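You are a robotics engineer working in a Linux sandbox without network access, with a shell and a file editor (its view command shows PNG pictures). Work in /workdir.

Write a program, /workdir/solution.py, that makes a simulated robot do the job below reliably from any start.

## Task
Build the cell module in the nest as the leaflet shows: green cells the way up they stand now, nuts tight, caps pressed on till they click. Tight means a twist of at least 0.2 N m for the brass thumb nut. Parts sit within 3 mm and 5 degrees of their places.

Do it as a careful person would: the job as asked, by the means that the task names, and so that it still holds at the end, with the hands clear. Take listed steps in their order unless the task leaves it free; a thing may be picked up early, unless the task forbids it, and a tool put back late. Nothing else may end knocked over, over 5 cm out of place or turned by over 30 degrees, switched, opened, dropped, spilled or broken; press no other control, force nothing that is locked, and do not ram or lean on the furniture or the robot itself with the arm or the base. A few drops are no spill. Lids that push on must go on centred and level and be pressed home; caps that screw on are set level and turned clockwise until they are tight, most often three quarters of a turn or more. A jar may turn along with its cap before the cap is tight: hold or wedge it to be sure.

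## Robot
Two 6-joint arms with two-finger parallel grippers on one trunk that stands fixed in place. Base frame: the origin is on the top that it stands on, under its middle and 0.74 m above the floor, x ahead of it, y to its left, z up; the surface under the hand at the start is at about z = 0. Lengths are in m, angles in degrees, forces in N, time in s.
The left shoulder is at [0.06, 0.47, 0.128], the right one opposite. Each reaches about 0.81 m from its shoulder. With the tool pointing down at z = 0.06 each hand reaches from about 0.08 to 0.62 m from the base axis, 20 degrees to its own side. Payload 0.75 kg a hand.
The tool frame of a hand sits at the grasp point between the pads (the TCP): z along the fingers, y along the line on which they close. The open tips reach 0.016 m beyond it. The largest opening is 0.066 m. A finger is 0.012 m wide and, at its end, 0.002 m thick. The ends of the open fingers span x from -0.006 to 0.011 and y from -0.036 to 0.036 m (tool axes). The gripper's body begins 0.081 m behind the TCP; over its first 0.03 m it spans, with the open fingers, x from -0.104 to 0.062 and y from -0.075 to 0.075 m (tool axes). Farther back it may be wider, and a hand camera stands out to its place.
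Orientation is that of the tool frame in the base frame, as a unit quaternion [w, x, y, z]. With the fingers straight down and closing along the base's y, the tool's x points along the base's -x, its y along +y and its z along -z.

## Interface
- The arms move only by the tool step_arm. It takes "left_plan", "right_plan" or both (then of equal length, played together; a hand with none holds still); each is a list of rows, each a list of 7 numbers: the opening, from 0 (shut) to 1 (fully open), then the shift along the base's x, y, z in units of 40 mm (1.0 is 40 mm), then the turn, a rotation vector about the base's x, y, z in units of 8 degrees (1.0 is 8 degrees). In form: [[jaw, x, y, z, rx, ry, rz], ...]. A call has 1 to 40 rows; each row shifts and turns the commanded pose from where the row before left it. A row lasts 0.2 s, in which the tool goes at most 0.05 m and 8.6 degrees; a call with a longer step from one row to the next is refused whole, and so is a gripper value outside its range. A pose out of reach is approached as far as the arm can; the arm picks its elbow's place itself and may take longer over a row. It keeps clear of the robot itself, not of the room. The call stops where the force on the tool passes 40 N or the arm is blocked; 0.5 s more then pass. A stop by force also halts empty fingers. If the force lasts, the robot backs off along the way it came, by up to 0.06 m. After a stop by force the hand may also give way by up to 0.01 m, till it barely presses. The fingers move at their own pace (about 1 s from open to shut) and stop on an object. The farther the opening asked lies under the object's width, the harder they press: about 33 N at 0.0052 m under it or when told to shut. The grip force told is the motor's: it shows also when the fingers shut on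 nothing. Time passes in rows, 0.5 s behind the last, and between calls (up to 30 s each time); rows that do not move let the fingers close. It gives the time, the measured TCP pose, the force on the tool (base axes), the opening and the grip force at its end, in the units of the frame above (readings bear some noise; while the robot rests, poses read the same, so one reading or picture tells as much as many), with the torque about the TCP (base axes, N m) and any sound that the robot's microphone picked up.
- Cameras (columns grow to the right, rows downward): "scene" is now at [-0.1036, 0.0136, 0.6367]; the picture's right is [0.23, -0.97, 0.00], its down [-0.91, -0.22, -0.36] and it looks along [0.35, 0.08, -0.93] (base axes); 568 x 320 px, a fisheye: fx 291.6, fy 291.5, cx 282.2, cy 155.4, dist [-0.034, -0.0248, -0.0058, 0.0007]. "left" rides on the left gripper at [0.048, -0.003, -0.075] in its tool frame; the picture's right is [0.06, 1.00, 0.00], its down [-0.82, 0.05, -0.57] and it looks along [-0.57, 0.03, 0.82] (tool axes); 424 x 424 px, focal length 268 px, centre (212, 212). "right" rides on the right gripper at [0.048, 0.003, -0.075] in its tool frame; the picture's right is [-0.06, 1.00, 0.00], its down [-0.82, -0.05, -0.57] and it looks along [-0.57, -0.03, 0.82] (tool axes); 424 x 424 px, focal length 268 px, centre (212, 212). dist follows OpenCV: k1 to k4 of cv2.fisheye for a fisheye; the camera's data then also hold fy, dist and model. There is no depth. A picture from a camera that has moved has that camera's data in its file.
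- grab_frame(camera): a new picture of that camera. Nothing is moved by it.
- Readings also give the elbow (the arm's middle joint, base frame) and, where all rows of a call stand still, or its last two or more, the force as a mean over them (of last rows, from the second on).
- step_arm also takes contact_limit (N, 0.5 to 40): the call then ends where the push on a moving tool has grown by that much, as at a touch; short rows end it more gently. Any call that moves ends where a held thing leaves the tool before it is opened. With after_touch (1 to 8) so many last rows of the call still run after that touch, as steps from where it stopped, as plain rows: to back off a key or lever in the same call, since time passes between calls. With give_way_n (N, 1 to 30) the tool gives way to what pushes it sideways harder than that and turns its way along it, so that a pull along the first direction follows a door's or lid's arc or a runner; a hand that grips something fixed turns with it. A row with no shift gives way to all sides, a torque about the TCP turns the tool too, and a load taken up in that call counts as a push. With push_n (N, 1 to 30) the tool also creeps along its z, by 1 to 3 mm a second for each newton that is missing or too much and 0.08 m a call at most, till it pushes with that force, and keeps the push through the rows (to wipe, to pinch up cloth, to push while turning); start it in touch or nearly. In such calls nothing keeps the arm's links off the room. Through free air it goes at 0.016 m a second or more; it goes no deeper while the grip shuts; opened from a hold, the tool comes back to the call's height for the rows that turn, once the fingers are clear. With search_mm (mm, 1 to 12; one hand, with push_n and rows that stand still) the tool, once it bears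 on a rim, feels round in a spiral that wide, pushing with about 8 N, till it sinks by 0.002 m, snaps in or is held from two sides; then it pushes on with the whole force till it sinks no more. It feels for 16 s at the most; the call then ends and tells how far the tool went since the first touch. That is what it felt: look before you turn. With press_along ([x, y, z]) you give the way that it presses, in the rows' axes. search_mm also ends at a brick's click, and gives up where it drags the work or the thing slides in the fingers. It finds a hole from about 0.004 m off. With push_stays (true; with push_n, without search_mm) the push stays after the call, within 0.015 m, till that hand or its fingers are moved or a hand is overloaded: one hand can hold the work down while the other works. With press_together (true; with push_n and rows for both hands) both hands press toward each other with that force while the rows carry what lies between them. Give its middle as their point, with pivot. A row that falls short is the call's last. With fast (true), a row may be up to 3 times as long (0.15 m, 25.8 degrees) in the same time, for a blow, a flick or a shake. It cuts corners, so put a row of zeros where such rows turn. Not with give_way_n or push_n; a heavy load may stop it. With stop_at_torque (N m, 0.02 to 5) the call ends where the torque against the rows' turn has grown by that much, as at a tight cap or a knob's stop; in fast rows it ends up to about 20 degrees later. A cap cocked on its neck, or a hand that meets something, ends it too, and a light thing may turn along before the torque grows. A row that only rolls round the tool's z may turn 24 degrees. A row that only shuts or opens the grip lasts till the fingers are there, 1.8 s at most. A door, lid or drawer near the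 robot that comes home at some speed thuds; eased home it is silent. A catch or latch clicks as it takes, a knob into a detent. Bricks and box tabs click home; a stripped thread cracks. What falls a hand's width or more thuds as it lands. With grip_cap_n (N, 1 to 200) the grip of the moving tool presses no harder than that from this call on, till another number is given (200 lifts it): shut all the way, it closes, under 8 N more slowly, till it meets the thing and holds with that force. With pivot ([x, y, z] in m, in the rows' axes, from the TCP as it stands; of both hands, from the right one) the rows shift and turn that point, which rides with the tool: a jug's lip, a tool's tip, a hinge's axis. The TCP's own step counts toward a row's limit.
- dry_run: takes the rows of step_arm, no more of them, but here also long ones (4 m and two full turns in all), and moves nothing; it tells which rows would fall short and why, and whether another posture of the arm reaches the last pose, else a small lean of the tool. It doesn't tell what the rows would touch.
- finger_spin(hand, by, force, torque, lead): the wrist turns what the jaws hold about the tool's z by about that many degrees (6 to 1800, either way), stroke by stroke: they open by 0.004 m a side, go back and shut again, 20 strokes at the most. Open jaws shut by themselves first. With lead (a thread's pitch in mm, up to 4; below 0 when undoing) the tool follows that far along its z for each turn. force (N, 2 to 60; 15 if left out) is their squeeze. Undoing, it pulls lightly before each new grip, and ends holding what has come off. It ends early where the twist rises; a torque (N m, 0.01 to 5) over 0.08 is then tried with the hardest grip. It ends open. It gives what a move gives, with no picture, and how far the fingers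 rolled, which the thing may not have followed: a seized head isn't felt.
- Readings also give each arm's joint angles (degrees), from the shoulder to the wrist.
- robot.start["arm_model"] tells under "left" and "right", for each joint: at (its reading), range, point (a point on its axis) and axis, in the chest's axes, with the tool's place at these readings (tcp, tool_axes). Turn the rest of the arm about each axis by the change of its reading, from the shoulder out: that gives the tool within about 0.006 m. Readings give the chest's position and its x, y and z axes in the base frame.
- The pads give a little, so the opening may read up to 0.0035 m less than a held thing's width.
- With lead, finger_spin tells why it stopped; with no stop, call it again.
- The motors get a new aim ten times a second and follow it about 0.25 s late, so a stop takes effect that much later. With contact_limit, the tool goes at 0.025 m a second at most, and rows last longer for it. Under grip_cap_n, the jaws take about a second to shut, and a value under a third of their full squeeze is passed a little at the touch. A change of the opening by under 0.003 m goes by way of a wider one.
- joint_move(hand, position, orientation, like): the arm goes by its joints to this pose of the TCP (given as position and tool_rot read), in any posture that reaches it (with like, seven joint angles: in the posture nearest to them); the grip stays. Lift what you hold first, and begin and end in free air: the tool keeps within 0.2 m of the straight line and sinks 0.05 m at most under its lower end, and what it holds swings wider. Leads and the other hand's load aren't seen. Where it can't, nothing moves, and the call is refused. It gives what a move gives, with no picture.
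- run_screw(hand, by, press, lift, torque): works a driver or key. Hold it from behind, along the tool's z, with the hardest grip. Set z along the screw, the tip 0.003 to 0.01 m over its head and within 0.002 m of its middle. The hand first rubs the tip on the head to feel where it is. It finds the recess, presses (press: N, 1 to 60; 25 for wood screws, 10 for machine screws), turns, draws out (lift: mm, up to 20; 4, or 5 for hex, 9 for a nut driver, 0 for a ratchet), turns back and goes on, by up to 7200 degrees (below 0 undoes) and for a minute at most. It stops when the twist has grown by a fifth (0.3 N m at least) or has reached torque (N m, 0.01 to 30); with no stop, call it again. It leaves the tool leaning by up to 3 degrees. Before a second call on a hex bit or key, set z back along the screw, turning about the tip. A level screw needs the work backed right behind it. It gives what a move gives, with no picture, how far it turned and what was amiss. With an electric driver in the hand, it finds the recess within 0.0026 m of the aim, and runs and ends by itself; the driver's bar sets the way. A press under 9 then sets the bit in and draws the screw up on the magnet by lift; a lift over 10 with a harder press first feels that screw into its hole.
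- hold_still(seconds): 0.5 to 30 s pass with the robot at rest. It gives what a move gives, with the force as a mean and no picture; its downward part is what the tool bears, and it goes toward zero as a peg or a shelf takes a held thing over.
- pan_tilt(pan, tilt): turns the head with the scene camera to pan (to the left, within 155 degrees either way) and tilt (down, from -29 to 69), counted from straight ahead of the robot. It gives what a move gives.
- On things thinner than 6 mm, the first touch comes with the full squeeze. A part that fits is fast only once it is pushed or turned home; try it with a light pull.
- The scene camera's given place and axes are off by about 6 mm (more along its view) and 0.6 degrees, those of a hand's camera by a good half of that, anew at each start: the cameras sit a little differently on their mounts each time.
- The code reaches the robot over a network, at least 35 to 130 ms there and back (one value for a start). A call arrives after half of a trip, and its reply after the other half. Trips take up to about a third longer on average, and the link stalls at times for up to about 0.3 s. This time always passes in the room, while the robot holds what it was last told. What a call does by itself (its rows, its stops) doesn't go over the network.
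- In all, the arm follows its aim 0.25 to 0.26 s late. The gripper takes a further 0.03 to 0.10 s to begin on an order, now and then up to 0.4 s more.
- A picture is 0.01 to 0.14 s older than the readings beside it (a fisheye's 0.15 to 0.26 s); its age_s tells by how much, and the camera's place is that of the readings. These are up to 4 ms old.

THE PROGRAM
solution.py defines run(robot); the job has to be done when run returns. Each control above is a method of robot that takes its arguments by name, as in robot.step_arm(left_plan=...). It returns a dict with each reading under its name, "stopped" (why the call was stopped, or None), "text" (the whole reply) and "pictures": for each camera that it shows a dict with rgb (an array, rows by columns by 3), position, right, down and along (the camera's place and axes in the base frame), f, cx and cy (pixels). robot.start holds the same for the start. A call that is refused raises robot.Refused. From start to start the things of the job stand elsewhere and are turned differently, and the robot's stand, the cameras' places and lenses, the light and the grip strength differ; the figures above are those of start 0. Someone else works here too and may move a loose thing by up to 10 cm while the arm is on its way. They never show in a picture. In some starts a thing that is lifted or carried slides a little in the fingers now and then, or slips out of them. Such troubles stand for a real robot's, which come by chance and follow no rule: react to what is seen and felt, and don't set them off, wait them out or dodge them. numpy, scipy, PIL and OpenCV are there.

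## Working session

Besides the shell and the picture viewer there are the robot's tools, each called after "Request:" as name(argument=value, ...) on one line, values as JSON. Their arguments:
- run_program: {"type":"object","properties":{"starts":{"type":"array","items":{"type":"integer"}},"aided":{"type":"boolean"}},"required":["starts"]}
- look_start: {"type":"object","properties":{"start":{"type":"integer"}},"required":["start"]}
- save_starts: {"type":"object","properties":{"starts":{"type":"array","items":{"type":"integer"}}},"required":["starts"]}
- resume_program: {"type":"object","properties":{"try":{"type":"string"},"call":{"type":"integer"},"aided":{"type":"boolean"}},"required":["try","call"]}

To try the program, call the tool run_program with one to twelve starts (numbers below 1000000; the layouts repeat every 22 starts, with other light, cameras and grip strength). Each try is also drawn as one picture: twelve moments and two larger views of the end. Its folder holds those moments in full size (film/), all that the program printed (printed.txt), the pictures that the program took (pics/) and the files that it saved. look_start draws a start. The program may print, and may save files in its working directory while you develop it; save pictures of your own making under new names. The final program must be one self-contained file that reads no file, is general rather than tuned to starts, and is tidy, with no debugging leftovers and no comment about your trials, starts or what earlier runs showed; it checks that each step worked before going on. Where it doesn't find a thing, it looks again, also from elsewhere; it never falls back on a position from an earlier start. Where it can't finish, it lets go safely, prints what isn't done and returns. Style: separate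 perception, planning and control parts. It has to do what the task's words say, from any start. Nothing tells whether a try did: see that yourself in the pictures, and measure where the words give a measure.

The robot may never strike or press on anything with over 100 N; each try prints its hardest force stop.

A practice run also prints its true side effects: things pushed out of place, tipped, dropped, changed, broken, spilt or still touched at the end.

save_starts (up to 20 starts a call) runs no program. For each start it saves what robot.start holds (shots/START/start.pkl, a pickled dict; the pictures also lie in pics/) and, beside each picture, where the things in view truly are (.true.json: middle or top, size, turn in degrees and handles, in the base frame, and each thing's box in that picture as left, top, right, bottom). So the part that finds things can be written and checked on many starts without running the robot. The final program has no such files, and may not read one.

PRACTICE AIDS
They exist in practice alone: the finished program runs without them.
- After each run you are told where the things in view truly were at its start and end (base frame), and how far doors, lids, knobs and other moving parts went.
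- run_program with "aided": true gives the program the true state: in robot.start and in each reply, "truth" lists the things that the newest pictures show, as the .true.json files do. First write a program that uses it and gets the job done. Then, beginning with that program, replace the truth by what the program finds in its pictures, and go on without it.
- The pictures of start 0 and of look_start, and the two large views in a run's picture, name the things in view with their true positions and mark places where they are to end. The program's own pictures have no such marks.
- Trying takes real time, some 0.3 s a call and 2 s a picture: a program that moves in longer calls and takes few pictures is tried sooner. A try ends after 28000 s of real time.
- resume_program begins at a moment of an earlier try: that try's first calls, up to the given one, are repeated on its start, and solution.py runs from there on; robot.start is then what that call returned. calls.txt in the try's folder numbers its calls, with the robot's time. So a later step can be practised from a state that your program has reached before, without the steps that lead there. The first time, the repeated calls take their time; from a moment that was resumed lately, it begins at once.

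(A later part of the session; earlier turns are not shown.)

```bash
cd /workdir && cat src/35_finding.py src/40_bench.py
```

```text
# ======================================================================================
# Perception: finding the things on the bench
# ======================================================================================


def oblong(long, wide, yaw, reach, step):
    """A mask of a rectangle on a grid."""
    steps = step * np.arange(-math.ceil(reach / step), math.ceil(reach / step) + 1)
    local = np.stack(np.meshgrid(steps, steps, indexing="ij"), axis=-1) @ turn(Z * yaw)[:2, :2]
    return np.prod(ramp(np.array([long, wide]) / 2 - np.abs(local), -step / 2, step / 2), axis=-1)


def peaks(scores, chart, least, apart):
    """The peaks in a stack of score maps, best first: score, map number, x and y."""
    best, found = scores.max(0), []
    places = chart.points(0)[..., :2]
    while best.max() > least and len(found) < 40:
        row, column = np.unravel_index(best.argmax(), best.shape)
        found.append((best[row, column], scores[:, row, column].argmax(), *places[row, column]))
        cv2.circle(best, (int(column), int(row)), round(apart / chart.step), 0, -1)
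    return found


class Finder:
    """Lays several views over a part of the bench and proposes poses of things there.
    Its heights count from a floor, which may be the top of something."""

    def __init__(self, views, area=BENCH, floor=0.0):
        self.views, self.floor = views, floor
        self.fine, self.coarse = area, Chart(area.low, area.high, 4.0)
        self.weights = [view.bench_weight() for view in views]

    def overheads(self, tint, heights, chart, hidden=()):
        """For each height, the share of the views that show the tint at each place."""
        layers = []
        for view, weight in zip(self.views, self.weights):
            weight = weight * ~view.silhouette([*STANDS, *hidden], 1)
            layers.append(np.dstack([weight * view.tinted(tint), weight]).astype(np.float32))
        sums = np.array([sum(view.lay(layer, chart, self.floor + z) for view, layer in zip(self.views, layers))
                         for z in heights])
        return sums[..., 0] / (sums[..., 1] + 0.15)

    def oblongs(self, tint, z, size, yaws, least, hidden=(), border=None, band=10.0):
        """Poses of rectangles that have the tint (or whose border has), unlike their surroundings."""
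        chart = self.coarse
        overhead, scores = self.overheads(tint, [z], chart, hidden)[0], []
        reach = math.hypot(*size) / 2 + 1.5 * band
        for yaw in yaws:
            inside = oblong(*size, yaw, reach, chart.step)
            around = oblong(*np.add(size, 2 * band), yaw, reach, chart.step) - inside
            if border:
                hollow = oblong(*np.subtract(size, 2 * border), yaw, reach, chart.step)
                inside, around = inside - hollow, around + hollow
            kernel = (inside / inside.sum() - around / around.sum()).astype(np.float32)
            scores.append(cv2.filter2D(overhead, -1, kernel, borderType=cv2.BORDER_REPLICATE))
        return [level(x, y, 0, yaws[turned]) for _, turned, x, y in peaks(np.array(scores), chart, least, max(size[1], 16))[:6]]

    def lumps(self, tint, heights, radius, least, hidden=()):
        """The middles of small lumps of a tint."""
        chart = self.fine if radius < 5 else self.coarse
        scores = np.array([cv2.GaussianBlur(overhead, (0, 0), 0.5 * radius / chart.step)
                           for overhead in self.overheads(tint, heights, chart, hidden)])
        return [np.array([x, y, heights[k]]) for _, k, x, y in peaks(scores, chart, least, 2 * radius + 3)]

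    def columns(self, tint, heights, least, hidden=()):
        """The feet of upright columns of a tint."""
        scores = cv2.GaussianBlur(self.overheads(tint, heights, self.coarse, hidden).mean(0), (0, 0), 1.0)
        return [np.array([x, y, 0.0]) for _, _, x, y in peaks(scores[None], self.coarse, least, 17)]


def about_middle(name, middle, axes):
    return frame(middle - axes @ SHAPES[name].centre, axes)


def on_its_side(yaw):
    return turn(Z * yaw) @ turn(Y * 90)


def bar_poses(stud_hole, pin_hole):
    """The poses of a bar with its holes at these points."""
    along = unit(stud_hole - pin_hole)
    across = unit(np.cross(Z, along))
    flat = np.column_stack([along, across, np.cross(along, across)])
    middle = np.array([(BAR_STUD_X + BAR_PIN_X) / 2, 0, BAR_TOP - 1])
    return [frame((stud_hole + pin_hole) / 2, flat @ turn(X * roll)) @ frame(-middle)
            for roll in (0, -35, 35, -70, 70, -105, 105, 180)]


def tilted_poses(name, middle, tilts):
    """Poses of a round thing about a middle, for pairs of a tilt and a step in its direction."""
    return [about_middle(name, middle, turn(Z * yaw) @ turn(Y * tilt)) for tilt, step in tilts for yaw in range(0, 360, step)]


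def cell_proposals(finder, known):
    hidden = [thing for thing in known if thing.name in ("leaflet", "cell")]
    places = [[frame(foot)] for foot in finder.columns("green", (15, 33, 43, 53), 0.25, hidden)]
    for z in (9, 24):
        for pose in finder.oblongs("green", z, (62, 16), np.arange(0, 180, 15.0), 0.4, hidden, band=5):
            places.append([about_middle("cell", pose[:3, 3] + Z * z, on_its_side(yaw_of(pose[:3, 0]) + end))
                           for end in (0, 180)])
    if len(hidden) > 8:
        middles = finder.lumps("green", np.arange(10, 44, 6.0), 14, 0.2, hidden)
        places += [tilted_poses("cell", middle, ((0, 360), (25, 60), (55, 30), (90, 30))) for middle in middles[:4]]
    return places


def bar_proposals(finder, name, known):
    hidden = [thing for thing in known if thing.name in ("leaflet", "cell", "nut")]
    spots = finder.lumps("spot", np.arange(2, 40, 2.5), 1.5, 0.12, hidden)
    pairs = [(a, b) for number, a in enumerate(spots) for b in spots[:number]
             if abs(length(a - b) - (BAR_STUD_X - BAR_PIN_X)) < 4][:6]
    if name == "copper bar":
        for z in (5, 17):
            found = finder.oblongs("copper", z, (88, 18), np.arange(0, 180, 10.0), 0.3, hidden, band=6)
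            pairs += [carry(pose, [(36, 0, z), (-36, 0, z)]) for pose in found[:1]]
    places = [bar_poses(a, b) + bar_poses(b, a) for a, b in pairs]
    for edge in finder.oblongs("line", BAR_WIDE - 1, (88, 5), np.arange(0, 180, 4.0), 0.3, known, band=8)[:3]:
        places.append([edge @ level(along, 0, BAR_WIDE - 1, yaw) @ frame(axes=turn(X * side * 108))
                       @ frame((0, -side * BAR_WIDE / 2, -BAR_TOP / 2))
                       for along in (-4, 4) for yaw in (0, 180) for side in (-1, 1)])
    return places


def proposals(finder, name, known):
    """Where a thing may be: a list of places, each a list of the poses that it may have there."""
    if name in FIXTURES:
        tint, z, size, options = {"nest": ("cream", NEST_TOP, (212, 80), {"border": 10}),
                                  "rest": ("blue", 6, (250, 90), {}), "rack": ("dark", 15, (178, 136), {}),
                                  "leaflet": ("paper", 0, (420, 32), {"band": 20})}[name]
        poses = finder.oblongs(tint, z, size, np.arange(-120, -59, 3.0), 0.12, **options)
        return [[pose @ frame(-16 * Y * (name == "leaflet"))] for pose in poses]
    if name == "cell":
        return cell_proposals(finder, known)
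    if name.endswith("bar"):
        return bar_proposals(finder, name, known)
    shape = SHAPES[name]
    hidden = [thing for thing in known if thing.name == "leaflet" or thing.shape.tint == shape.tint]
    if name in ("carrier", "plate"):
        size = np.array([CARRIER_LONG, CARRIER_WIDE]) + 0.6 * shape.centre[2]
        return [[pose] for pose in finder.oblongs("dark", shape.centre[2], size, np.arange(0, 180, 4.0), 0.3, hidden)]
    middles = finder.lumps(shape.tint, np.arange(7, 44, 4.0), NUT_RADIUS if name == "nut" else CAP_RADIUS, 0.4, hidden)
    return [tilted_poses(name, middle, ((0, 360), (35, 60), (90, 30), (145, 60), (180, 360))) for middle in middles[:8]]


def nearest_views(views, point, count=7):
    showing = [view for view in views if view.shows(view.project(point))]
    return sorted(showing, key=lambda view: length(view.eye - point))[:count]


def tint_shown(views, thing, tint, points, obstacles):
    """How much the views show a tint at those of some points of a thing that are in sight."""
    points, values = carry(thing.pose, points), []
    for view in views:
        pixels = view.project(points)
        columns, rows = pixels[view.shows(pixels) & ~obstacles.hide(view.eye, points)].round().astype(int).T
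        values += view.tinted(tint)[rows, columns].tolist()
    return values


def body_shown(views, thing, obstacles):
    body = thing.shape.solids[0]
    inside = np.vstack([body.centre + share * (body.corners - body.centre) for share in (0.3, 0.7)])
    return tint_shown(views, thing, thing.shape.tint, inside, obstacles)


def aluminium_marks(views, bar, obstacles):
    """A grey bar is told from the grey bench by its dark holes or, if it lies on its side, by the
    bright line of its upper edge, which must stop at its ends."""
    def shown(tint, xs, y, z):
        return np.mean([0.4, *tint_shown(views, bar, tint, [(x, y, z) for x in xs], obstacles)])

    if bar.tilt < 75:
        return ramp(min(shown("spot", [x], 0, BAR_TOP) for x in (BAR_STUD_X, BAR_PIN_X)), -0.2, 0.6)
    upper = math.copysign(BAR_WIDE / 2, bar.pose[2, 1])
    on, *beyond = (shown("line", xs, upper, BAR_TOP / 2) for xs in (range(-40, 41, 10), (-60, -54), (54, 60)))
    return ramp(on - max(beyond), 0, 0.4)


def credibility(views, things, scene):
    """How well the views bear out each of the things, from 0 to 1."""
    obstacles = Obstacles(scene)
    shares, seen = agreement(views, things, scene)
    scores = shares * seen / (seen + 10)
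    for number, thing in enumerate(things):
        scores[number] *= ramp(np.mean([0.5, *body_shown(views, thing, obstacles)]), 0, 0.7)
        if thing.name == "aluminium bar":
            scores[number] *= aluminium_marks(views, thing, obstacles)
    return scores


def plausible(thing, scene):
    """Whether a thing is neither sunk into the bench nor inside another. Cells fit into holes."""
    others = [other for other in scene if thing.name != "cell" or other.name not in ("rack", "carrier", "plate")]
    return (thing.corners[:, 2].min() > -5
            and Obstacles(others).gaps(carry(thing.pose, thing.shape.centres)).min() > -1.5)


def supported(thing, scene):
    return thing.corners[:, 2].min() < 25 or Obstacles(scene).gaps(thing.corners).min() < 6


def best_fit(views, name, poses, scene):
    """Fits a thing from several poses; gives the best credibility and the thing as it fits there."""
    things = [make(name, pose) for pose in poses]
    views = nearest_views(views, things[0].centre)
    if not views:
        return 0.0, things[0]
    if things[0].shape.radii[0] > 60:
        fit(views, [sliding(thing) for thing in things], scene, (24, 16, 10, 6))
    guesses = [sliding(thing) if name in FIXTURES else floating(thing, 4, 15) for thing in things]
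    fit(views, guesses, scene, (7, 5, 3, 2, 2))
    scores = credibility(views, things, scene) * [plausible(thing, scene) and supported(thing, scene) for thing in things]
    scores *= [1 - 0.15 * ramp(thing.tilt, 30, 150) for thing in things]
    scores *= 1 if len(views) > 1 or name in FIXTURES else 0.5
    return scores.max(), things[scores.argmax()]


def recognise(finder, name, known, least):
    """The things of a name that the views show besides the known ones, best first."""
    fits = [best_fit(finder.views, name, [shifted(pose, Z * finder.floor) for pose in poses], known)
            for poses in proposals(finder, name, known)]
    found = []
    for score, thing in sorted(fits, key=lambda entry: -entry[0]):
        if score > least and plausible(thing, found):
            found.append(thing)
    return found


def end_marks(views, thing, scene):
    """Compares the rim of each end of a cell or cap with its middle. Gives for the bottom and
    the top the logarithm of how much brighter the rim is, and how well the views show that."""
    height, radius, channel = (CELL_TOP, 7.9, 2) if thing.name == "cell" else (CAP_TOP, 6.6, 0)
    obstacles, sums = Obstacles(scene), np.zeros((2, 2))
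    for view, end in itertools.product(views, (0, 1)):
        points = carry(thing.pose, np.vstack([radius * spokes(16), 2.5 * spokes(8)]) + end * height * Z)
        sight, pixels = view.eye - points[-1], view.project(points)
        weight = ramp((2 * end - 1) * thing.pose[:3, 2] @ sight * view.matrix[0, 0] / (sight @ sight), 0.35, 1.0)
        if weight and (view.shows(pixels) & ~obstacles.hide(view.eye, points)).mean() > 0.85:
            values = cv2.remap(view.image, pixels[None].astype(np.float32), None, cv2.INTER_LINEAR)[0, :, channel] + 0.02
            sums[end] += weight * math.log(np.median(values[:16]) / np.median(values[16:])), weight
    return sums[:, 0] / np.maximum(sums[:, 1], 1e-6), sums[:, 1]


# ======================================================================================
# Perception: what is known of the bench
# ======================================================================================

# How many things there are of each name, and the credibility that a find must have.
STOCK = {"rack": (1, 0.15), "carrier": (1, 0.45), "plate": (1, 0.45), "cell": (12, 0.3), "nut": (2, 0.3),
         "red cap": (1, 0.25), "copper bar": (1, 0.4), "aluminium bar": (1, 0.45), "black cap": (1, 0.45)}
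ROUND = ("cell", "nut", "red cap", "black cap")
SCENE_SPREAD = np.array([4, 4, 6, 0.5, 0.5, 0.5])

# The rim of a cap's open end is brighter than its middle by more than this (a logarithm).
OPEN_END_MARK = 0.36


def upright_guess(thing, spread):
    """A thing that seems to stand on the bench is put level on it; others may still tilt."""
    if thing.tilt < 6 and abs(thing.pose[2, 3]) < 2.5:
        thing.pose = level(*thing.pose[:2, 3], 0, yaw_of(thing.pose[:3, 0]))
        return sliding(thing, spread, spread)
    return Guess(thing, (spread, spread, 1, 2, 2, spread))


class Bench:
    """The things that have been found. Some are fitted in the module, and of some cells and caps
    it is unsure which end is which. Lost things are kept for their last place."""

    def __init__(self):
        self.things, self.module, self.unsure, self.lost = list(STANDS), [], set(), []
        self.pale_end_up = True

    def named(self, *names):
        return [thing for thing in self.things if thing.name in names]

    def loose(self, *names):
        return [thing for thing in self.named(*names or STOCK)
                if thing not in self.module and thing.name not in FIXTURES]

    def without(self, *things):
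        return [thing for thing in self.things if thing not in things]

    def missing(self):
        return [name for name, (count, _) in STOCK.items() if len(self.named(name)) < count]

    def forget(self, thing):
        self.things.remove(thing)
        self.lost.append(thing)

    def find_nest(self, overview):
        """Finds the nest and the rest behind it in the head camera's view."""
        finder = Finder([overview])
        found = [thing for name in ("nest", "rest") for thing in recognise(finder, name, STANDS, 0.1)[:1]]
        if len(found) == 2:
            adjust([overview], [sliding(thing) for thing in found], [], (3, 3, 2, 2), view_spread=SCENE_SPREAD)
            self.things = [*STANDS, *found]
        return len(found) == 2

    def calibrate(self, overview, views, models):
        """Finds the errors of the arms from their views of the blue rest, and then of the nest too.
        Gives the share of the rest's edges that the worse arm then meets."""
        marks, (rest,) = self.named("nest", "rest"), self.named("rest")
        showing = [view for view in views if len(view.edges_in_sight(edge_table([rest]), Obstacles([]))[0]) > 25]
        for model in models:
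            adjust([view for view in showing if view.model is model], [sliding(rest, 0.1, 0.1)], [],
                   (60, 50, 40, 30, 20, 15, 10, 7, 5, 3), [model])
        adjust(showing, [sliding(mark, 5, 1) for mark in marks], marks, (4, 3, 3, 2, 2), models)
        adjust([overview], [sliding(mark, 0.01, 0.01) for mark in marks], [], (4, 3, 2, 2), view_spread=SCENE_SPREAD)
        for view in views:
            view.update()
        return min(agreement([view for view in showing if view.model is model], [rest], marks)[0][0]
                   for model in models)

    def recalibrate(self, views, models):
        """Sharpens the arm models and the poses of the things together."""
        guesses = [upright_guess(thing, 2) for thing in self.named("nest", "rest") + self.loose()]
        adjust(views, guesses, self.things, (3, 2, 2), models)

    def find_leaflet(self, views):
        rest = self.named("rest")[0].pose[:2, 3]
        finder = Finder(views, Chart(rest + (60, -400), rest + (260, 400), 2))
        self.things += recognise(finder, "leaflet", self.things, 0.15)[:1]

    def add(self, thing):
        self.things.append(thing)
        if thing.name == "cell" or thing.name.endswith("cap"):
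            self.unsure.add(thing)

    def take_stock(self, views, area=BENCH, floor=0.0):
        """Seeks the missing things in some views."""
        finder = Finder(views, area, floor)
        for name, (count, least) in STOCK.items():
            while name in self.missing() and (found := recognise(finder, name, self.things, least)):
                for thing in found[:count - len(self.named(name))]:
                    self.add(thing)

    def note_way_up(self, views):
        """Takes the cells that stand now to be the right way up, and notes the look of their tops."""
        standing = [cell for cell in self.named("cell") if cell.tilt < 15]
        marks = [end_marks(views, cell, self.without(cell)) for cell in standing]
        self.pale_end_up = sum(mark[1] * weight[1] for mark, weight in marks) >= 0
        self.unsure -= set(standing)

    def tell_ends(self, thing, views):
        """Turns an unsure thing end for end if the views call for it. Tells whether it was turned."""
        marks, weights = end_marks(views, thing, self.without(thing))
        if thing.name == "cell":
            like_top = marks if self.pale_end_up else -marks
        else:
            like_top = OPEN_END_MARK - marks
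        vote = weights * like_top @ (-1, 1)
        if abs(vote) > 0.08:
            self.unsure.discard(thing)
        if vote < -0.08:
            thing.pose = about_middle(thing.name, thing.centre, thing.pose[:3, :3] @ turn(Y * 180))
        return vote < -0.08

    def forget_vanished(self, views):
        """Forgets the loose things whose tint the views do not show where it should be."""
        for thing in self.loose():
            near = [view for view in views if length(view.eye - thing.centre) < 400]
            shown = body_shown(near, thing, Obstacles(self.without(thing)))
            if len(shown) >= 16 and np.mean(shown) < 0.08:
                self.forget(thing)

    def confirm(self, thing, views):
        """Sharpens a thing's pose in some views, and tells whether it is still there."""
        others = self.without(thing)
        fit(views, [upright_guess(thing, 4)], others, (12, 8, 5, 3, 2, 2))
        return credibility(views, [thing], others)[0] > 0.7 * STOCK[thing.name][1]

    def find_over(self, thing, goal, highest, views, hiding=()):
        """Finds a thing in a goal pose or at most so high above it. Gives its credibility there."""
        trials = [thing.at(shifted(goal, Z * height)) for height in np.arange(1, highest, 3.5)]
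        scene = [*self.without(thing), *hiding]
        fit(views, [Guess(trial, (1, 1, 4, 1.5, 1.5, 1), frame(trial.centre)) for trial in trials], scene, (8, 6, 4, 3, 2, 2))
        scores = credibility(views, trials, scene)
        thing.pose = trials[np.argmax(scores - 0.01 * np.arange(len(trials)))].pose
        return scores.max()

    def find_held(self, view, thing, in_hand):
        """Finds a thing in the fingers, where it may have slid or swung from its last pose in the
        hand. Gives its pose in the hand and the share of its edges that the view confirms."""
        pads = view.tool @ frame((PAD_X, 0, TIP - 6))
        spread = (1, 0.5, 0.8, 0.6, 3, 6 if thing.name.endswith("bar") else 0.8)
        changes = list(itertools.product((0, -3, 3, 6, 10), (0, -5, 5, -11, 11, -18, 18)))
        trials = [thing.at(nudged(pads, np.append(-slide * Z, swing * pads[:3, 1])) @ inverse(pads) @ view.tool @ in_hand)
                  for slide, swing in changes]
        near, scene = [view.between_fingers()], [view.fingers, *self.without(thing)]
        fit(near, [Guess(trial, spread, pads) for trial in trials], scene, (9, 6, 4, 3, 2, 2))
        shares = agreement(near, trials, scene)[0]
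        best = np.argmax(shares - np.abs(changes) @ (0.012, 0.002))
        thing.pose = trials[best].pose
        return inverse(view.tool) @ thing.pose, shares[best]

    def find_module(self, view):
        """Sharpens the pose of a close view, and that of the carrier in the nest with all it bears."""
        marks = self.module[:1] + self.named("nest", "rest")
        before = marks[0].pose
        guesses = [sliding(mark, 0.05, 0.02) if mark.name in FIXTURES else sliding(mark, 0.5, 0.3) for mark in marks]
        adjust([view], guesses, self.things, (6, 4, 3, 2, 2), view_spread=3 * VIEW_SPREAD)
        for part in self.module[1:]:
            part.pose = marks[0].pose @ inverse(before) @ part.pose
```

```bash
cd /workdir && cat src/45_planning.py src/48_seats.py
```

```text
# ======================================================================================
# Planning: clearances, grips and ways
# ======================================================================================

# Grades of room round the fingers: their gap to the thing, their margin to others, the cost.
ROOM = ((7.0, 4.5, 0.0), (4.5, 3.0, 0.7), (2.5, 1.5, 3.0))
BODY_MARGIN, BODY_CLEARANCE, TIP_CLEARANCE = 10.5, 4.0, 1.2
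HOVER_RISE, HOVER_CLEARANCE = 45.0, 18.0
HOP_COST = 5.0
MOST_LEAN_IN_MODULE = 52.0
LEG_SHIFT, LEG_TURN = 32.0, 6.0
SIGHT_ANGLE = 21.0


def surface(solids, spacing):
    """Points on the faces of solids, about the spacing apart."""
    points = []
    for solid in solids:
        for triangle in solid.corners[ConvexHull(solid.corners).simplices]:
            count = math.ceil(2 * length(triangle - np.roll(triangle, 1, 0)).max() / spacing)
            shares = [(a, b, count - a - b) for a in range(count + 1) for b in range(count + 1 - a)]
            points.append(np.array(shares) @ triangle / count)
    points = np.vstack([*(solid.corners for solid in solids), *points])
    return points[np.unique((points / spacing).round(), axis=0, return_index=True)[1]]


def finger_points(heights, spacing):
    """Points round both fingers at these tool z, and the side (1 or -1) of each."""
    sections = np.array([(z, *xs, *ys) for z, xs, ys in FINGER[::-1]])
    points = []
    for z in heights:
        x0, x1, y0, y1 = (np.interp(z, sections[:, 0], column) for column in sections.T[1:])
        xs, ys = (np.linspace(a, b, 1 + math.ceil((b - a) / spacing)) for a, b in ((x0, x1), (y0, y1)))
        points += [(x, y, z) for x in xs for y in ys if x in (x0, x1) or y in (y0, y1)]
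    return np.vstack([points, np.multiply(points, (1, -1, 1))]), np.repeat([1, -1], len(points))


TIP_POINTS = finger_points((16, 13, 10, 6, 1, -5, -12, -20, -28), 6.5)
ROOT_POINTS = finger_points((-40, -52, -64), 15.0)
PALM_POINTS = surface(PALM, 17.0)
FOREARM_POINTS = surface(FOREARM_SHAPE.solids, 25.0)


def opened(fingers, openings):
    points, sides = fingers
    return points + np.multiply.outer(np.multiply.outer(openings, sides / 2), Y)


def hand_points(opening):
    return np.vstack([opened(TIP_POINTS, opening), opened(ROOT_POINTS, opening), PALM_POINTS])


@functools.cache
def shape_points(name):
    return surface(SHAPES[name].solids, 12.0)


class Terrain:
    """The height of the things over the bench, round a place or everywhere."""

    def __init__(self, things, around=None):
        self.chart = Chart((-150, -720), (820, 720), 3.5) if around is None else Chart(around[:2] - 285, around[:2] + 285, 1.5)
        self.heights, self.widened = np.zeros(self.chart.shape, np.float32), {}
        places = self.chart.points(0)[..., :2]
        for thing in things:
            for solid in thing.shape.solids:
                cells = self.cells(carry(thing.pose, solid.corners))
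                patch = tuple(slice(indices.min(), indices.max() + 1) for indices in cells)
                planes = solid.planes @ inverse(thing.pose)
                tops = planes[:, 2] >= 0
                bounds = -(places[patch] @ planes[:, :2].T + planes[:, 3]) / (planes[:, 2] + np.where(tops, 1e-4, -1e-4))
                top, bottom = bounds[..., tops].min(-1), bounds[..., ~tops].max(-1)
                self.heights[patch] = np.maximum(self.heights[patch], np.where(top >= bottom, top, 0))

    def cells(self, points):
        return tuple(np.clip((points[..., k] - self.chart.low[k]) / self.chart.step + 0.5, 0, count - 1).astype(int)
                     for k, count in enumerate(self.chart.shape))

    def height(self, points, margin):
        """The greatest height within the margin of each point."""
        if margin not in self.widened:
            reach = round(margin / self.chart.step)
            disc = np.hypot(*np.mgrid[-reach:reach + 1, -reach:reach + 1]) < reach + 0.45
            self.widened[margin] = cv2.dilate(self.heights, disc.astype(np.uint8))
        return self.widened[margin][self.cells(points)]

    def clearance(self, poses, points, margin):
        """For each pose, how far the points stay above all that lies within the margin of them."""
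        placed = points @ np.swapaxes(poses[..., :3, :3], -1, -2) + poses[..., None, :3, 3]
        return (placed[..., 2] - self.height(placed, margin)).min(-1)

    def hover(self, pose, points):
        """The pose raised until the points are well clear of everything."""
        return shifted(pose, Z * max(HOVER_RISE, HOVER_CLEARANCE - self.clearance(pose, points, BODY_MARGIN)))


class Grips:
    """Ways to hold a thing: tool poses in its frame, with the width between the pads and a cost."""

    def __init__(self, tools, widths, costs):
        self.tools, self.widths, self.costs = np.array(tools), np.array(widths, float), np.array(costs, float)


def pinches(name):
    """Where a thing may be pinched: the point, the line of closing, the width, how far the
    fingertips reach beyond the point, and a cost."""
    if name == "cell":
        return [(z * Z, Y, 2 * CELL_RADIUS, beyond, cost)
                for z, beyond, cost in ((56, 9, 0), (59, 6, 0.5), (45, 6, 2), (33, 6, 2), (12, 6, 3))]
    if name == "nut":
        return [(9 * Z, Y, 2 * NUT_RADIUS, 5, 0), (10 * Z, Y, 2 * NUT_RADIUS, 3.5, 1.5)]
    if name.endswith("cap"):
        return [(z * Z, Y, 2 * CAP_RADIUS, beyond, cost) for z, beyond, cost in ((11, 6, 0), (12, 3.5, 0.7), (7, 3.5, 1))]
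    if name in ("carrier", "plate"):
        depths = ((23, 7, 0),) if name == "carrier" else ((6, 3.5, 0), (7.5, 3, 1))
        return [(x * X + z * Z, side * Y, CARRIER_WIDE, beyond, cost + abs(x) / 12)
                for x in (0, -12, 12, -28, 28) for side in (-1, 1) for z, beyond, cost in depths]
    posts = [(POST_X * X + z * Z, turn(Z * yaw) @ Y, 2 * POST_RADIUS, beyond, cost + abs(math.sin(math.radians(yaw))))
             for yaw in range(0, 360, 15) for z, beyond, cost in ((17, 4.5, 0), (17.5, 3.5, 1))]
    flanks = [(x * X + 2.5 * Z, side * Y, BAR_WIDE, 3, 4) for x in (8, -30) for side in (-1, 1)]
    return posts + flanks


@functools.cache
def grips_of(name):
    """The grips from all sides at which the hand is clear of the thing itself."""
    own, grips = Obstacles([make(name, np.eye(4))]), []
    for point, closing, width, beyond, cost in pinches(name):
        fingers = opened(TIP_POINTS, width + 7)
        body = np.vstack([opened(ROOT_POINTS, width + 7), PALM_POINTS])
        for spin in np.arange(-180, 180, 7.5) if name in ROUND else np.arange(-90, 91, 10):
            approach = turn(closing * spin) @ -Z
            tool = frame(point, np.column_stack([np.cross(closing, approach), closing, approach]))
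            tool = tool @ frame((0 if name == "nut" else -PAD_X, 0, beyond - TIP))
            if own.gaps(carry(tool, fingers), 3).min() > 0.5 and own.gaps(carry(tool, body), 9).min() > 8:
                grips.append((tool, width, cost))
    return Grips(*zip(*grips))


def likenesses(name, pose):
    """The poses in which a thing looks and fits the same as in this one."""
    if name in ROUND:
        across = np.cross(Z, pose[:3, 2])
        spin = yaw_of(across @ pose[:3, :3]) if length(across) > 0.05 else 0
        return np.array([pose @ level(0, 0, 0, spin + yaw) for yaw in range(0, 360, 15)])
    return np.array([pose @ level(0, 0, 0, yaw) for yaw in ((0,) if name.endswith("bar") else (0, 180))])


def posture_cost(model, tools, rises):
    """How awkward some tool poses are for an arm that must also hover above them."""
    above = tools.copy()
    above[:, 2, 3] += rises
    joints = model.joints(above)
    costs = (1.5 * ramp(joints[:, 2], 48, 28) ** 2 + ramp(joints[:, 4], 45, 15) + ramp(joints[:, 4], 105, 122)
             + (joints[:, 3] / 110) ** 2 + (joints[:, 5] / 190) ** 4)
    steady = np.abs(joints - model.joints(tools)).max(1) < 45
    return np.where(model.reaches(tools) & model.reaches(above) & steady, costs, np.inf)


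class Site:
    """A thing's pose, and for each arm and grip what it costs to hold the thing there."""

    def __init__(self, name, poses, grips, others, models, most_lean=82):
        self.poses, self.grips = poses, grips
        tools = poses[:, None] @ grips.tools
        lean, roll = angle_between(tools[..., :3, 2], -Z), np.abs(angle_between(tools[..., :3, 1], Z) - 90)
        usable = (lean < most_lean) & (roll < 17)
        usable[usable] = np.any([model.reaches(tools[usable]) for model in models], axis=0)
        self.gaps, costs = np.zeros(usable.shape), np.full((len(models), *usable.shape), np.inf)
        if usable.any():
            terrain = Terrain(others, poses[0, :3, 3])
            widths = np.broadcast_to(grips.widths, usable.shape)[usable]
            self.gaps[usable], room, rises = self.room(terrain, tools[usable], widths)
            rises = np.maximum(rises, terrain.hover(poses[0], shape_points(name))[2, 3] - poses[0, 2, 3])
            common = room + (lean[usable] / 40) ** 2 + (roll[usable] / 8) ** 2
            for number, model in enumerate(models):
                costs[number][usable] = common + posture_cost(model, tools[usable], rises)
        self.best, self.costs = costs.argmin(1), costs.min(1) + grips.costs / 2

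    @staticmethod
    def room(terrain, tools, widths):
        """For each tool pose: the fingers' gap, the cost of the room there, and the rise to hover."""
        body = np.minimum(terrain.clearance(tools, PALM_POINTS, BODY_MARGIN),
                          terrain.clearance(tools, opened(ROOT_POINTS, widths + 8), BODY_MARGIN))
        gaps, costs = np.zeros(len(tools)), np.full(len(tools), np.inf)
        for gap, margin, cost in ROOM:
            rest = np.flatnonzero(np.isinf(costs) & (body > BODY_CLEARANCE))
            fingers = opened(TIP_POINTS, np.minimum(widths[rest] + 2 * gap, FULL_OPENING))
            free = rest[terrain.clearance(tools[rest], fingers, margin) > TIP_CLEARANCE]
            gaps[free], costs[free] = gap, cost
        lowest = np.minimum(body, terrain.clearance(tools, opened(TIP_POINTS, widths + 8), BODY_MARGIN))
        return gaps, costs + ramp(body, 20, BODY_CLEARANCE), np.maximum(HOVER_RISE, HOVER_CLEARANCE - lowest)

    def choice(self, arm, grip):
        """The likeness of the pose that suits an arm and a grip, and the fingers' opening there."""
        best = self.best[arm, grip]
        return self.poses[best], min(self.grips.widths[grip] + 2 * self.gaps[best, grip], FULL_OPENING)


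class Move:
    """One carry of a thing, from a site to another, and the cost of the route that it begins."""

    def __init__(self, thing, source, target, cost, final):
        costs = source.costs + target.costs
        self.arm, grip = np.unravel_index(costs.argmin(), costs.shape)
        self.thing, self.cost, self.final = thing, cost, final
        self.grip, self.width = source.grips.tools[grip], source.grips.widths[grip]
        self.start, self.opening = source.choice(self.arm, grip)
        self.end, self.release = target.choice(self.arm, grip)


def free_spots(things, radius, count):
    """Places on the bench with room for a thing, the most central first."""
    terrain = Terrain(things)
    room = cv2.distanceTransform((terrain.heights == 0).astype(np.uint8), cv2.DIST_L2, 5) * terrain.chart.step
    places = terrain.chart.points(0)
    within = (places[..., 0] > 50 + radius / 2) & (places[..., 0] < 440) & (np.abs(places[..., 1] + 50) < 330)
    scores = np.minimum(room - radius, 45) / 45 - length((places - (170, 0, 0)) * (0.7, 1, 1)) / 350 + 2
    found = peaks(np.where(within & (room > radius + 12), scores, 0)[None], terrain.chart, 0, 75)
    return [np.array([x, y, 0]) for _, _, x, y in found[:count]]


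def resting_poses(thing, others):
    """Poses in which a thing can be put down on the bench for a new grip."""
    name, corners = thing.name, thing.shape.corners - thing.shape.centre
    ways_up = [turn(Z * yaw) for yaw in ((0,) if name in ROUND else range(0, 360, 45))]
    if name in ROUND and thing.tilt > 45:
        ways_up += [on_its_side(yaw) for yaw in range(0, 360, 45)]
    if name.endswith("bar") and thing.tilt > 60:
        ways_up += [axes @ turn(X * roll) for axes in ways_up for roll in (-35, 35)]
    spots = free_spots(others, length(corners[:, :2]).max(), max(3, 40 // (len(ways_up) + 3)))
    return [about_middle(name, spot - Z * (corners @ axes[2]).min(), axes) for spot in spots for axes in ways_up]


def plan_rest(load, others, model):
    """The pose in which an arm best puts down its load, and the fingers' opening there."""
    thing = load.thing
    grips, stable = Grips([inverse(load.in_hand)], [load.opening + 1], [0]), resting_poses(thing, others)
    as_held = shifted(thing.pose, -thing.centre * (1, 1, 0) - Z * thing.corners[:, 2].min())
    for poses in (stable, [shifted(as_held, pose[:3, 3] * (1, 1, 0)) for pose in stable]):
        sites = [Site(thing.name, likenesses(thing.name, pose), grips, others, [model]) for pose in poses]
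        usable = [site for site in sites if site.costs.min() < np.inf]
        if usable:
            return min(usable, key=lambda site: site.costs.min()).choice(0, 0)
    return None


def plan_move(bench, things, goal, models, to_come=()):
    """The first carry of the cheapest route that takes one of the things to the goal, if need be
    by way of the bench. Without a goal, it ends on the bench, clear also of the things to come."""
    name, grips = things[0].name, grips_of(things[0].name)

    def site(pose, others, **options):
        return Site(name, likenesses(name, pose), grips, others, models, **options)

    sources = [site(thing.pose, bench.without(thing)) for thing in things]
    targets = [] if goal is None else [site(goal, bench.without(things[0]), most_lean=MOST_LEAN_IN_MODULE)]
    for detour in (False, True):
        if detour:
            awkward = max(things, key=lambda thing: thing.tilt)
            targets += [site(pose, [*bench.without(awkward), *to_come])
                        for pose in resting_poses(awkward, [*bench.things, *to_come])]
        costs = np.array([target.costs for target in targets]).reshape(len(targets), grips.costs.size * len(models))
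        remaining = np.array([0 if (number == 0 if goal is not None else target.poses[0, 2, 2] > 0.99) else np.inf
                              for number, target in enumerate(targets)])
        hops = np.array([(costs + row).min(1) for row in costs]) + HOP_COST
        for _ in range(2 * detour):
            remaining = np.minimum(remaining, (hops + remaining).min(1, initial=np.inf))
        routes = np.array([(costs + source.costs.ravel()).min(1) + remaining for source in sources])
        if routes.min(initial=np.inf) < (np.inf if detour else 1.6 * HOP_COST):
            first, second = np.unravel_index(routes.argmin(), routes.shape)
            return Move(things[first], sources[first], targets[second], routes.min(), goal is not None and second == 0)
    return None


def plan_reach(point, models):
    """The arm and the tool pose that best reach straight down to a point."""
    tools = np.array([frame(point, tool_axes(heading)) for heading in range(0, 360, 15)])
    costs = np.array([posture_cost(model, tools, HOVER_RISE) for model in models])
    arm, best = np.unravel_index(costs.argmin(), costs.shape)
    return arm, tools[best]


def plan_look(place, sights, things, models):
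    """The arm and the tool pose from which a hand camera best sees a place, past its fingers.
    Each sight is a heading, a tilt from the vertical, a distance and a cost. None if none will do."""
    terrain, obstacles, options = Terrain(things), Obstacles(things), []
    for (heading, tilt, distance, cost), (number, model) in itertools.product(sights, enumerate(models)):
        eye = place - distance * tool_axes(heading, tilt)[:, 2]
        tool = frame(eye, tool_axes(heading, tilt - SIGHT_ANGLE)) @ frame(-model.mount[:3, 3])
        if terrain.clearance(tool, hand_points(FULL_OPENING), BODY_MARGIN) > HOVER_CLEARANCE:
            cost += posture_cost(model, tool[None], 10)[0] + 3 * obstacles.hide(eye, place[None])[0]
            options.append((cost, number, tool))
    cost, number, tool = min(options, key=lambda option: option[0], default=(np.inf, 0, None))
    return (number, tool) if cost < np.inf else None


def sights_round(heading, distance):
    return [(heading + aside, tilt, distance, abs(aside) / 60 + abs(tilt - 28) / 30)
            for aside in range(-40, 41, 20) for tilt in (-15, 5, 18, 28)]


def sights_of_end(outward):
    """Sights of a face that looks along this direction."""
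    sights = [(heading, tilt, distance) for heading in yaw_of(-outward) + np.arange(0, 360, 30)
              for tilt in (15, 35, 50, 62) for distance in (150, 190, 240)]
    return [(*sight, 4 + 600 * tool_axes(*sight[:2])[:, 2] @ outward / sight[2]) for sight in sights]


def joint_leg(model, start, end):
    """Joint angles from start (left out) to end, in steps that fit into rows."""
    poses = [model.nominal(start + share * (end - start)) for share in np.linspace(0, 1, 7)]
    steps = np.array([step_between(a, b) for a, b in zip(poses, poses[1:])])
    count = max(1, math.ceil(6 * max(length(steps[:, :3]).max() / LEG_SHIFT, length(steps[:, 3:]).max() / LEG_TURN)))
    return np.linspace(start, end, count + 1)[1:]


def raised(model, joints, rise):
    """The joints with the tool higher: straight up if that is in reach, else by the shoulder."""
    pose = model.tool(joints)
    if model.reaches(shifted(pose, Z * rise)) and rise < 120:
        return model.joints(shifted(pose, Z * rise))
    radius = max(250, length(pose[:2, 3] - model.shoulder[:2]))
    return joints - np.eye(6)[1] * min(math.degrees(rise / radius), joints[1] - JOINT_LOW[1] - 5)


def plan_way(model, start, end, terrain, points):
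    """Legs of joint angles on which the points (in the tool's frame) and the forearm pass
    over the terrain, as low as they can; None if there is no such way."""
    if np.isnan(end).any():
        return None
    lowest = [carry(model.tool(joints), points)[:, 2].min() for joints in (start, end)]
    near = length(model.tool(start)[:2, 3] - model.tool(end)[:2, 3]) < 60
    for height in (0 if near else 80, 100, 125, 160, 200, 270, 350):
        stops = [start, *(raised(model, joints, height - low) if height > low + 2 else joints
                          for joints, low in zip((start, end), lowest)), end]
        across = np.linspace(stops[1], stops[2], 3 * len(joint_leg(model, stops[1], stops[2])) + 1)
        tools, forearms = np.array([(model.tool(joints), model.links(joints)[1]) for joints in across]).swapaxes(0, 1)
        if (terrain.clearance(tools, points, BODY_MARGIN).min() > 11
                and terrain.clearance(forearms, FOREARM_POINTS, 2 * BODY_MARGIN).min() > 11):
            return [joint_leg(model, a, b) for a, b in zip(stops, stops[1:]) if a is not b]
    return None


# ======================================================================================
# Planning: the module as the leaflet shows it
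# ======================================================================================


class Seat:
    """A place in the module: the part's pose in the frame of what bears it, the height above that
    pose at which it first meets something, the height at which it is let go, and by how much it
    may stand proud after that."""

    def __init__(self, name, bearer, pose, mouth, release=0.0, proud=4.2):
        self.name, self.bearer, self.pose = name, bearer, pose
        self.mouth, self.release, self.proud = mouth, release, proud

    def goal(self, bench):
        return bench.named(self.bearer)[0].pose @ self.pose

    def holds(self, bench, thing):
        misses = thing.corners - thing.at(like_pose(thing, self.goal(bench), thing.pose)).corners
        return (thing.name == self.name and length(misses[:, :2]).max() < 4
                and misses[:, 2].mean() < self.proud and np.ptp(misses[:, 2]) < 5)


PLATE_Z, BAR_Z = STUD_SHOULDER, STUD_SHOULDER + PLATE_TOP
BAR_X, NUT_Z, CAP_Z = STUD_X - BAR_STUD_X, BAR_Z + BAR_TOP, BAR_Z + POST_FOOT
SEATS = [Seat("carrier", "nest", level(0, 0, NEST_FLOOR), NEST_TOP - NEST_FLOOR),
         *(Seat("cell", "carrier", level(x, y, POCKET_FLOOR), CARRIER_TOP - POCKET_FLOOR, 15, 6) for x, y in POCKETS),
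         Seat("plate", "carrier", level(0, 0, PLATE_Z), STUD_TOP - PLATE_Z),
         Seat("copper bar", "carrier", level(-BAR_X, 0, BAR_Z, 180), STUD_TOP - BAR_Z),
         Seat("aluminium bar", "carrier", level(BAR_X, 0, BAR_Z), STUD_TOP - BAR_Z),
         *(Seat("nut", "carrier", level(x, 0, NUT_Z), STUD_TOP - NUT_Z, 7.5, 12.5) for x in (-STUD_X, STUD_X)),
         Seat("black cap", "carrier", level(-BAR_X - POST_X, 0, CAP_Z), POST_TOP - POST_FOOT, 2, 6.5),
         Seat("red cap", "carrier", level(BAR_X + POST_X, 0, CAP_Z), POST_TOP - POST_FOOT, 2, 6.5)]


def like_pose(thing, goal, like):
    """The pose that is as good as the goal for a thing, and is turned most like a given one."""
    if thing.name in ROUND:
        upright = turn_onto(like[:3, 2], goal[:3, 2]) @ like[:3, :3]
        return frame(goal[:3, 3], upright)
    return min(likenesses(thing.name, goal), key=lambda pose: length(step_between(pose, like)))


def reaching_over(thing, others, margin=0.0, depth=0.0):
    """Those of the others that reach over a thing, or at most so deep into it."""
    terrain, found = Terrain([thing], thing.centre), []
    for other in others:
        points = carry(other.pose, shape_points(other.name))
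        heights = terrain.height(points, margin)
        if ((heights > 0) & (points[:, 2] > heights - depth)).any():
            found.append(other)
    return found


def topmost(thing, bench):
    """The thing itself or, if others lie on it, the one that has to be taken off first."""
    pile = [thing]
    while above := reaching_over(pile[-1], [other for other in bench.loose() if other not in pile]):
        pile.append(above[0])
    return pile[-1]


def finished_module(bench):
    carrier = make("carrier", SEATS[0].goal(bench))
    return [carrier, *(make(seat.name, carrier.pose @ seat.pose) for seat in SEATS[1:])]


def hemmed_in(bench, models):
    """The loose parts that would be hard to grip once the module stands in the nest."""
    fixed = bench.without(*bench.loose()) + finished_module(bench)
    return [thing for thing in bench.loose() if thing.name != "carrier"
            and Site(thing.name, likenesses(thing.name, thing.pose), grips_of(thing.name), fixed, models).costs.min() > 5]


def plan_clearing(bench, things, models):
    """A carry that takes the first of the things that can be moved to a free place."""
    moves = (plan_move(bench, [topmost(thing, bench)], None, models, finished_module(bench)) for thing in things)
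    return next(filter(None, moves), None)


def plan_for_seat(bench, seat, models):
    """The next carry towards filling a seat. It may clear away what would be hemmed in, or what
    lies in the seat, on the part, or too close beside it."""
    part = make(seat.name, seat.goal(bench))
    blockers = reaching_over(part, bench.loose(), 1.5, 2 * part.shape.centre[2] + 2)
    wanted = blockers or bench.loose(seat.name)
    ready = [thing for thing in wanted
             if thing.name == seat.name and topmost(thing, bench) is thing and set(blockers) <= {thing}]
    gaps = {thing: Obstacles(wanted).gaps(thing.corners, 40).min() for thing in bench.loose() if thing not in ready}
    return (not bench.module and plan_clearing(bench, hemmed_in(bench, models), models)
            or ready and plan_move(bench, ready, shifted(part.pose, Z * seat.release), models)
            or plan_clearing(bench, sorted((thing for thing in gaps if gaps[thing] < 40), key=gaps.get), models))
```

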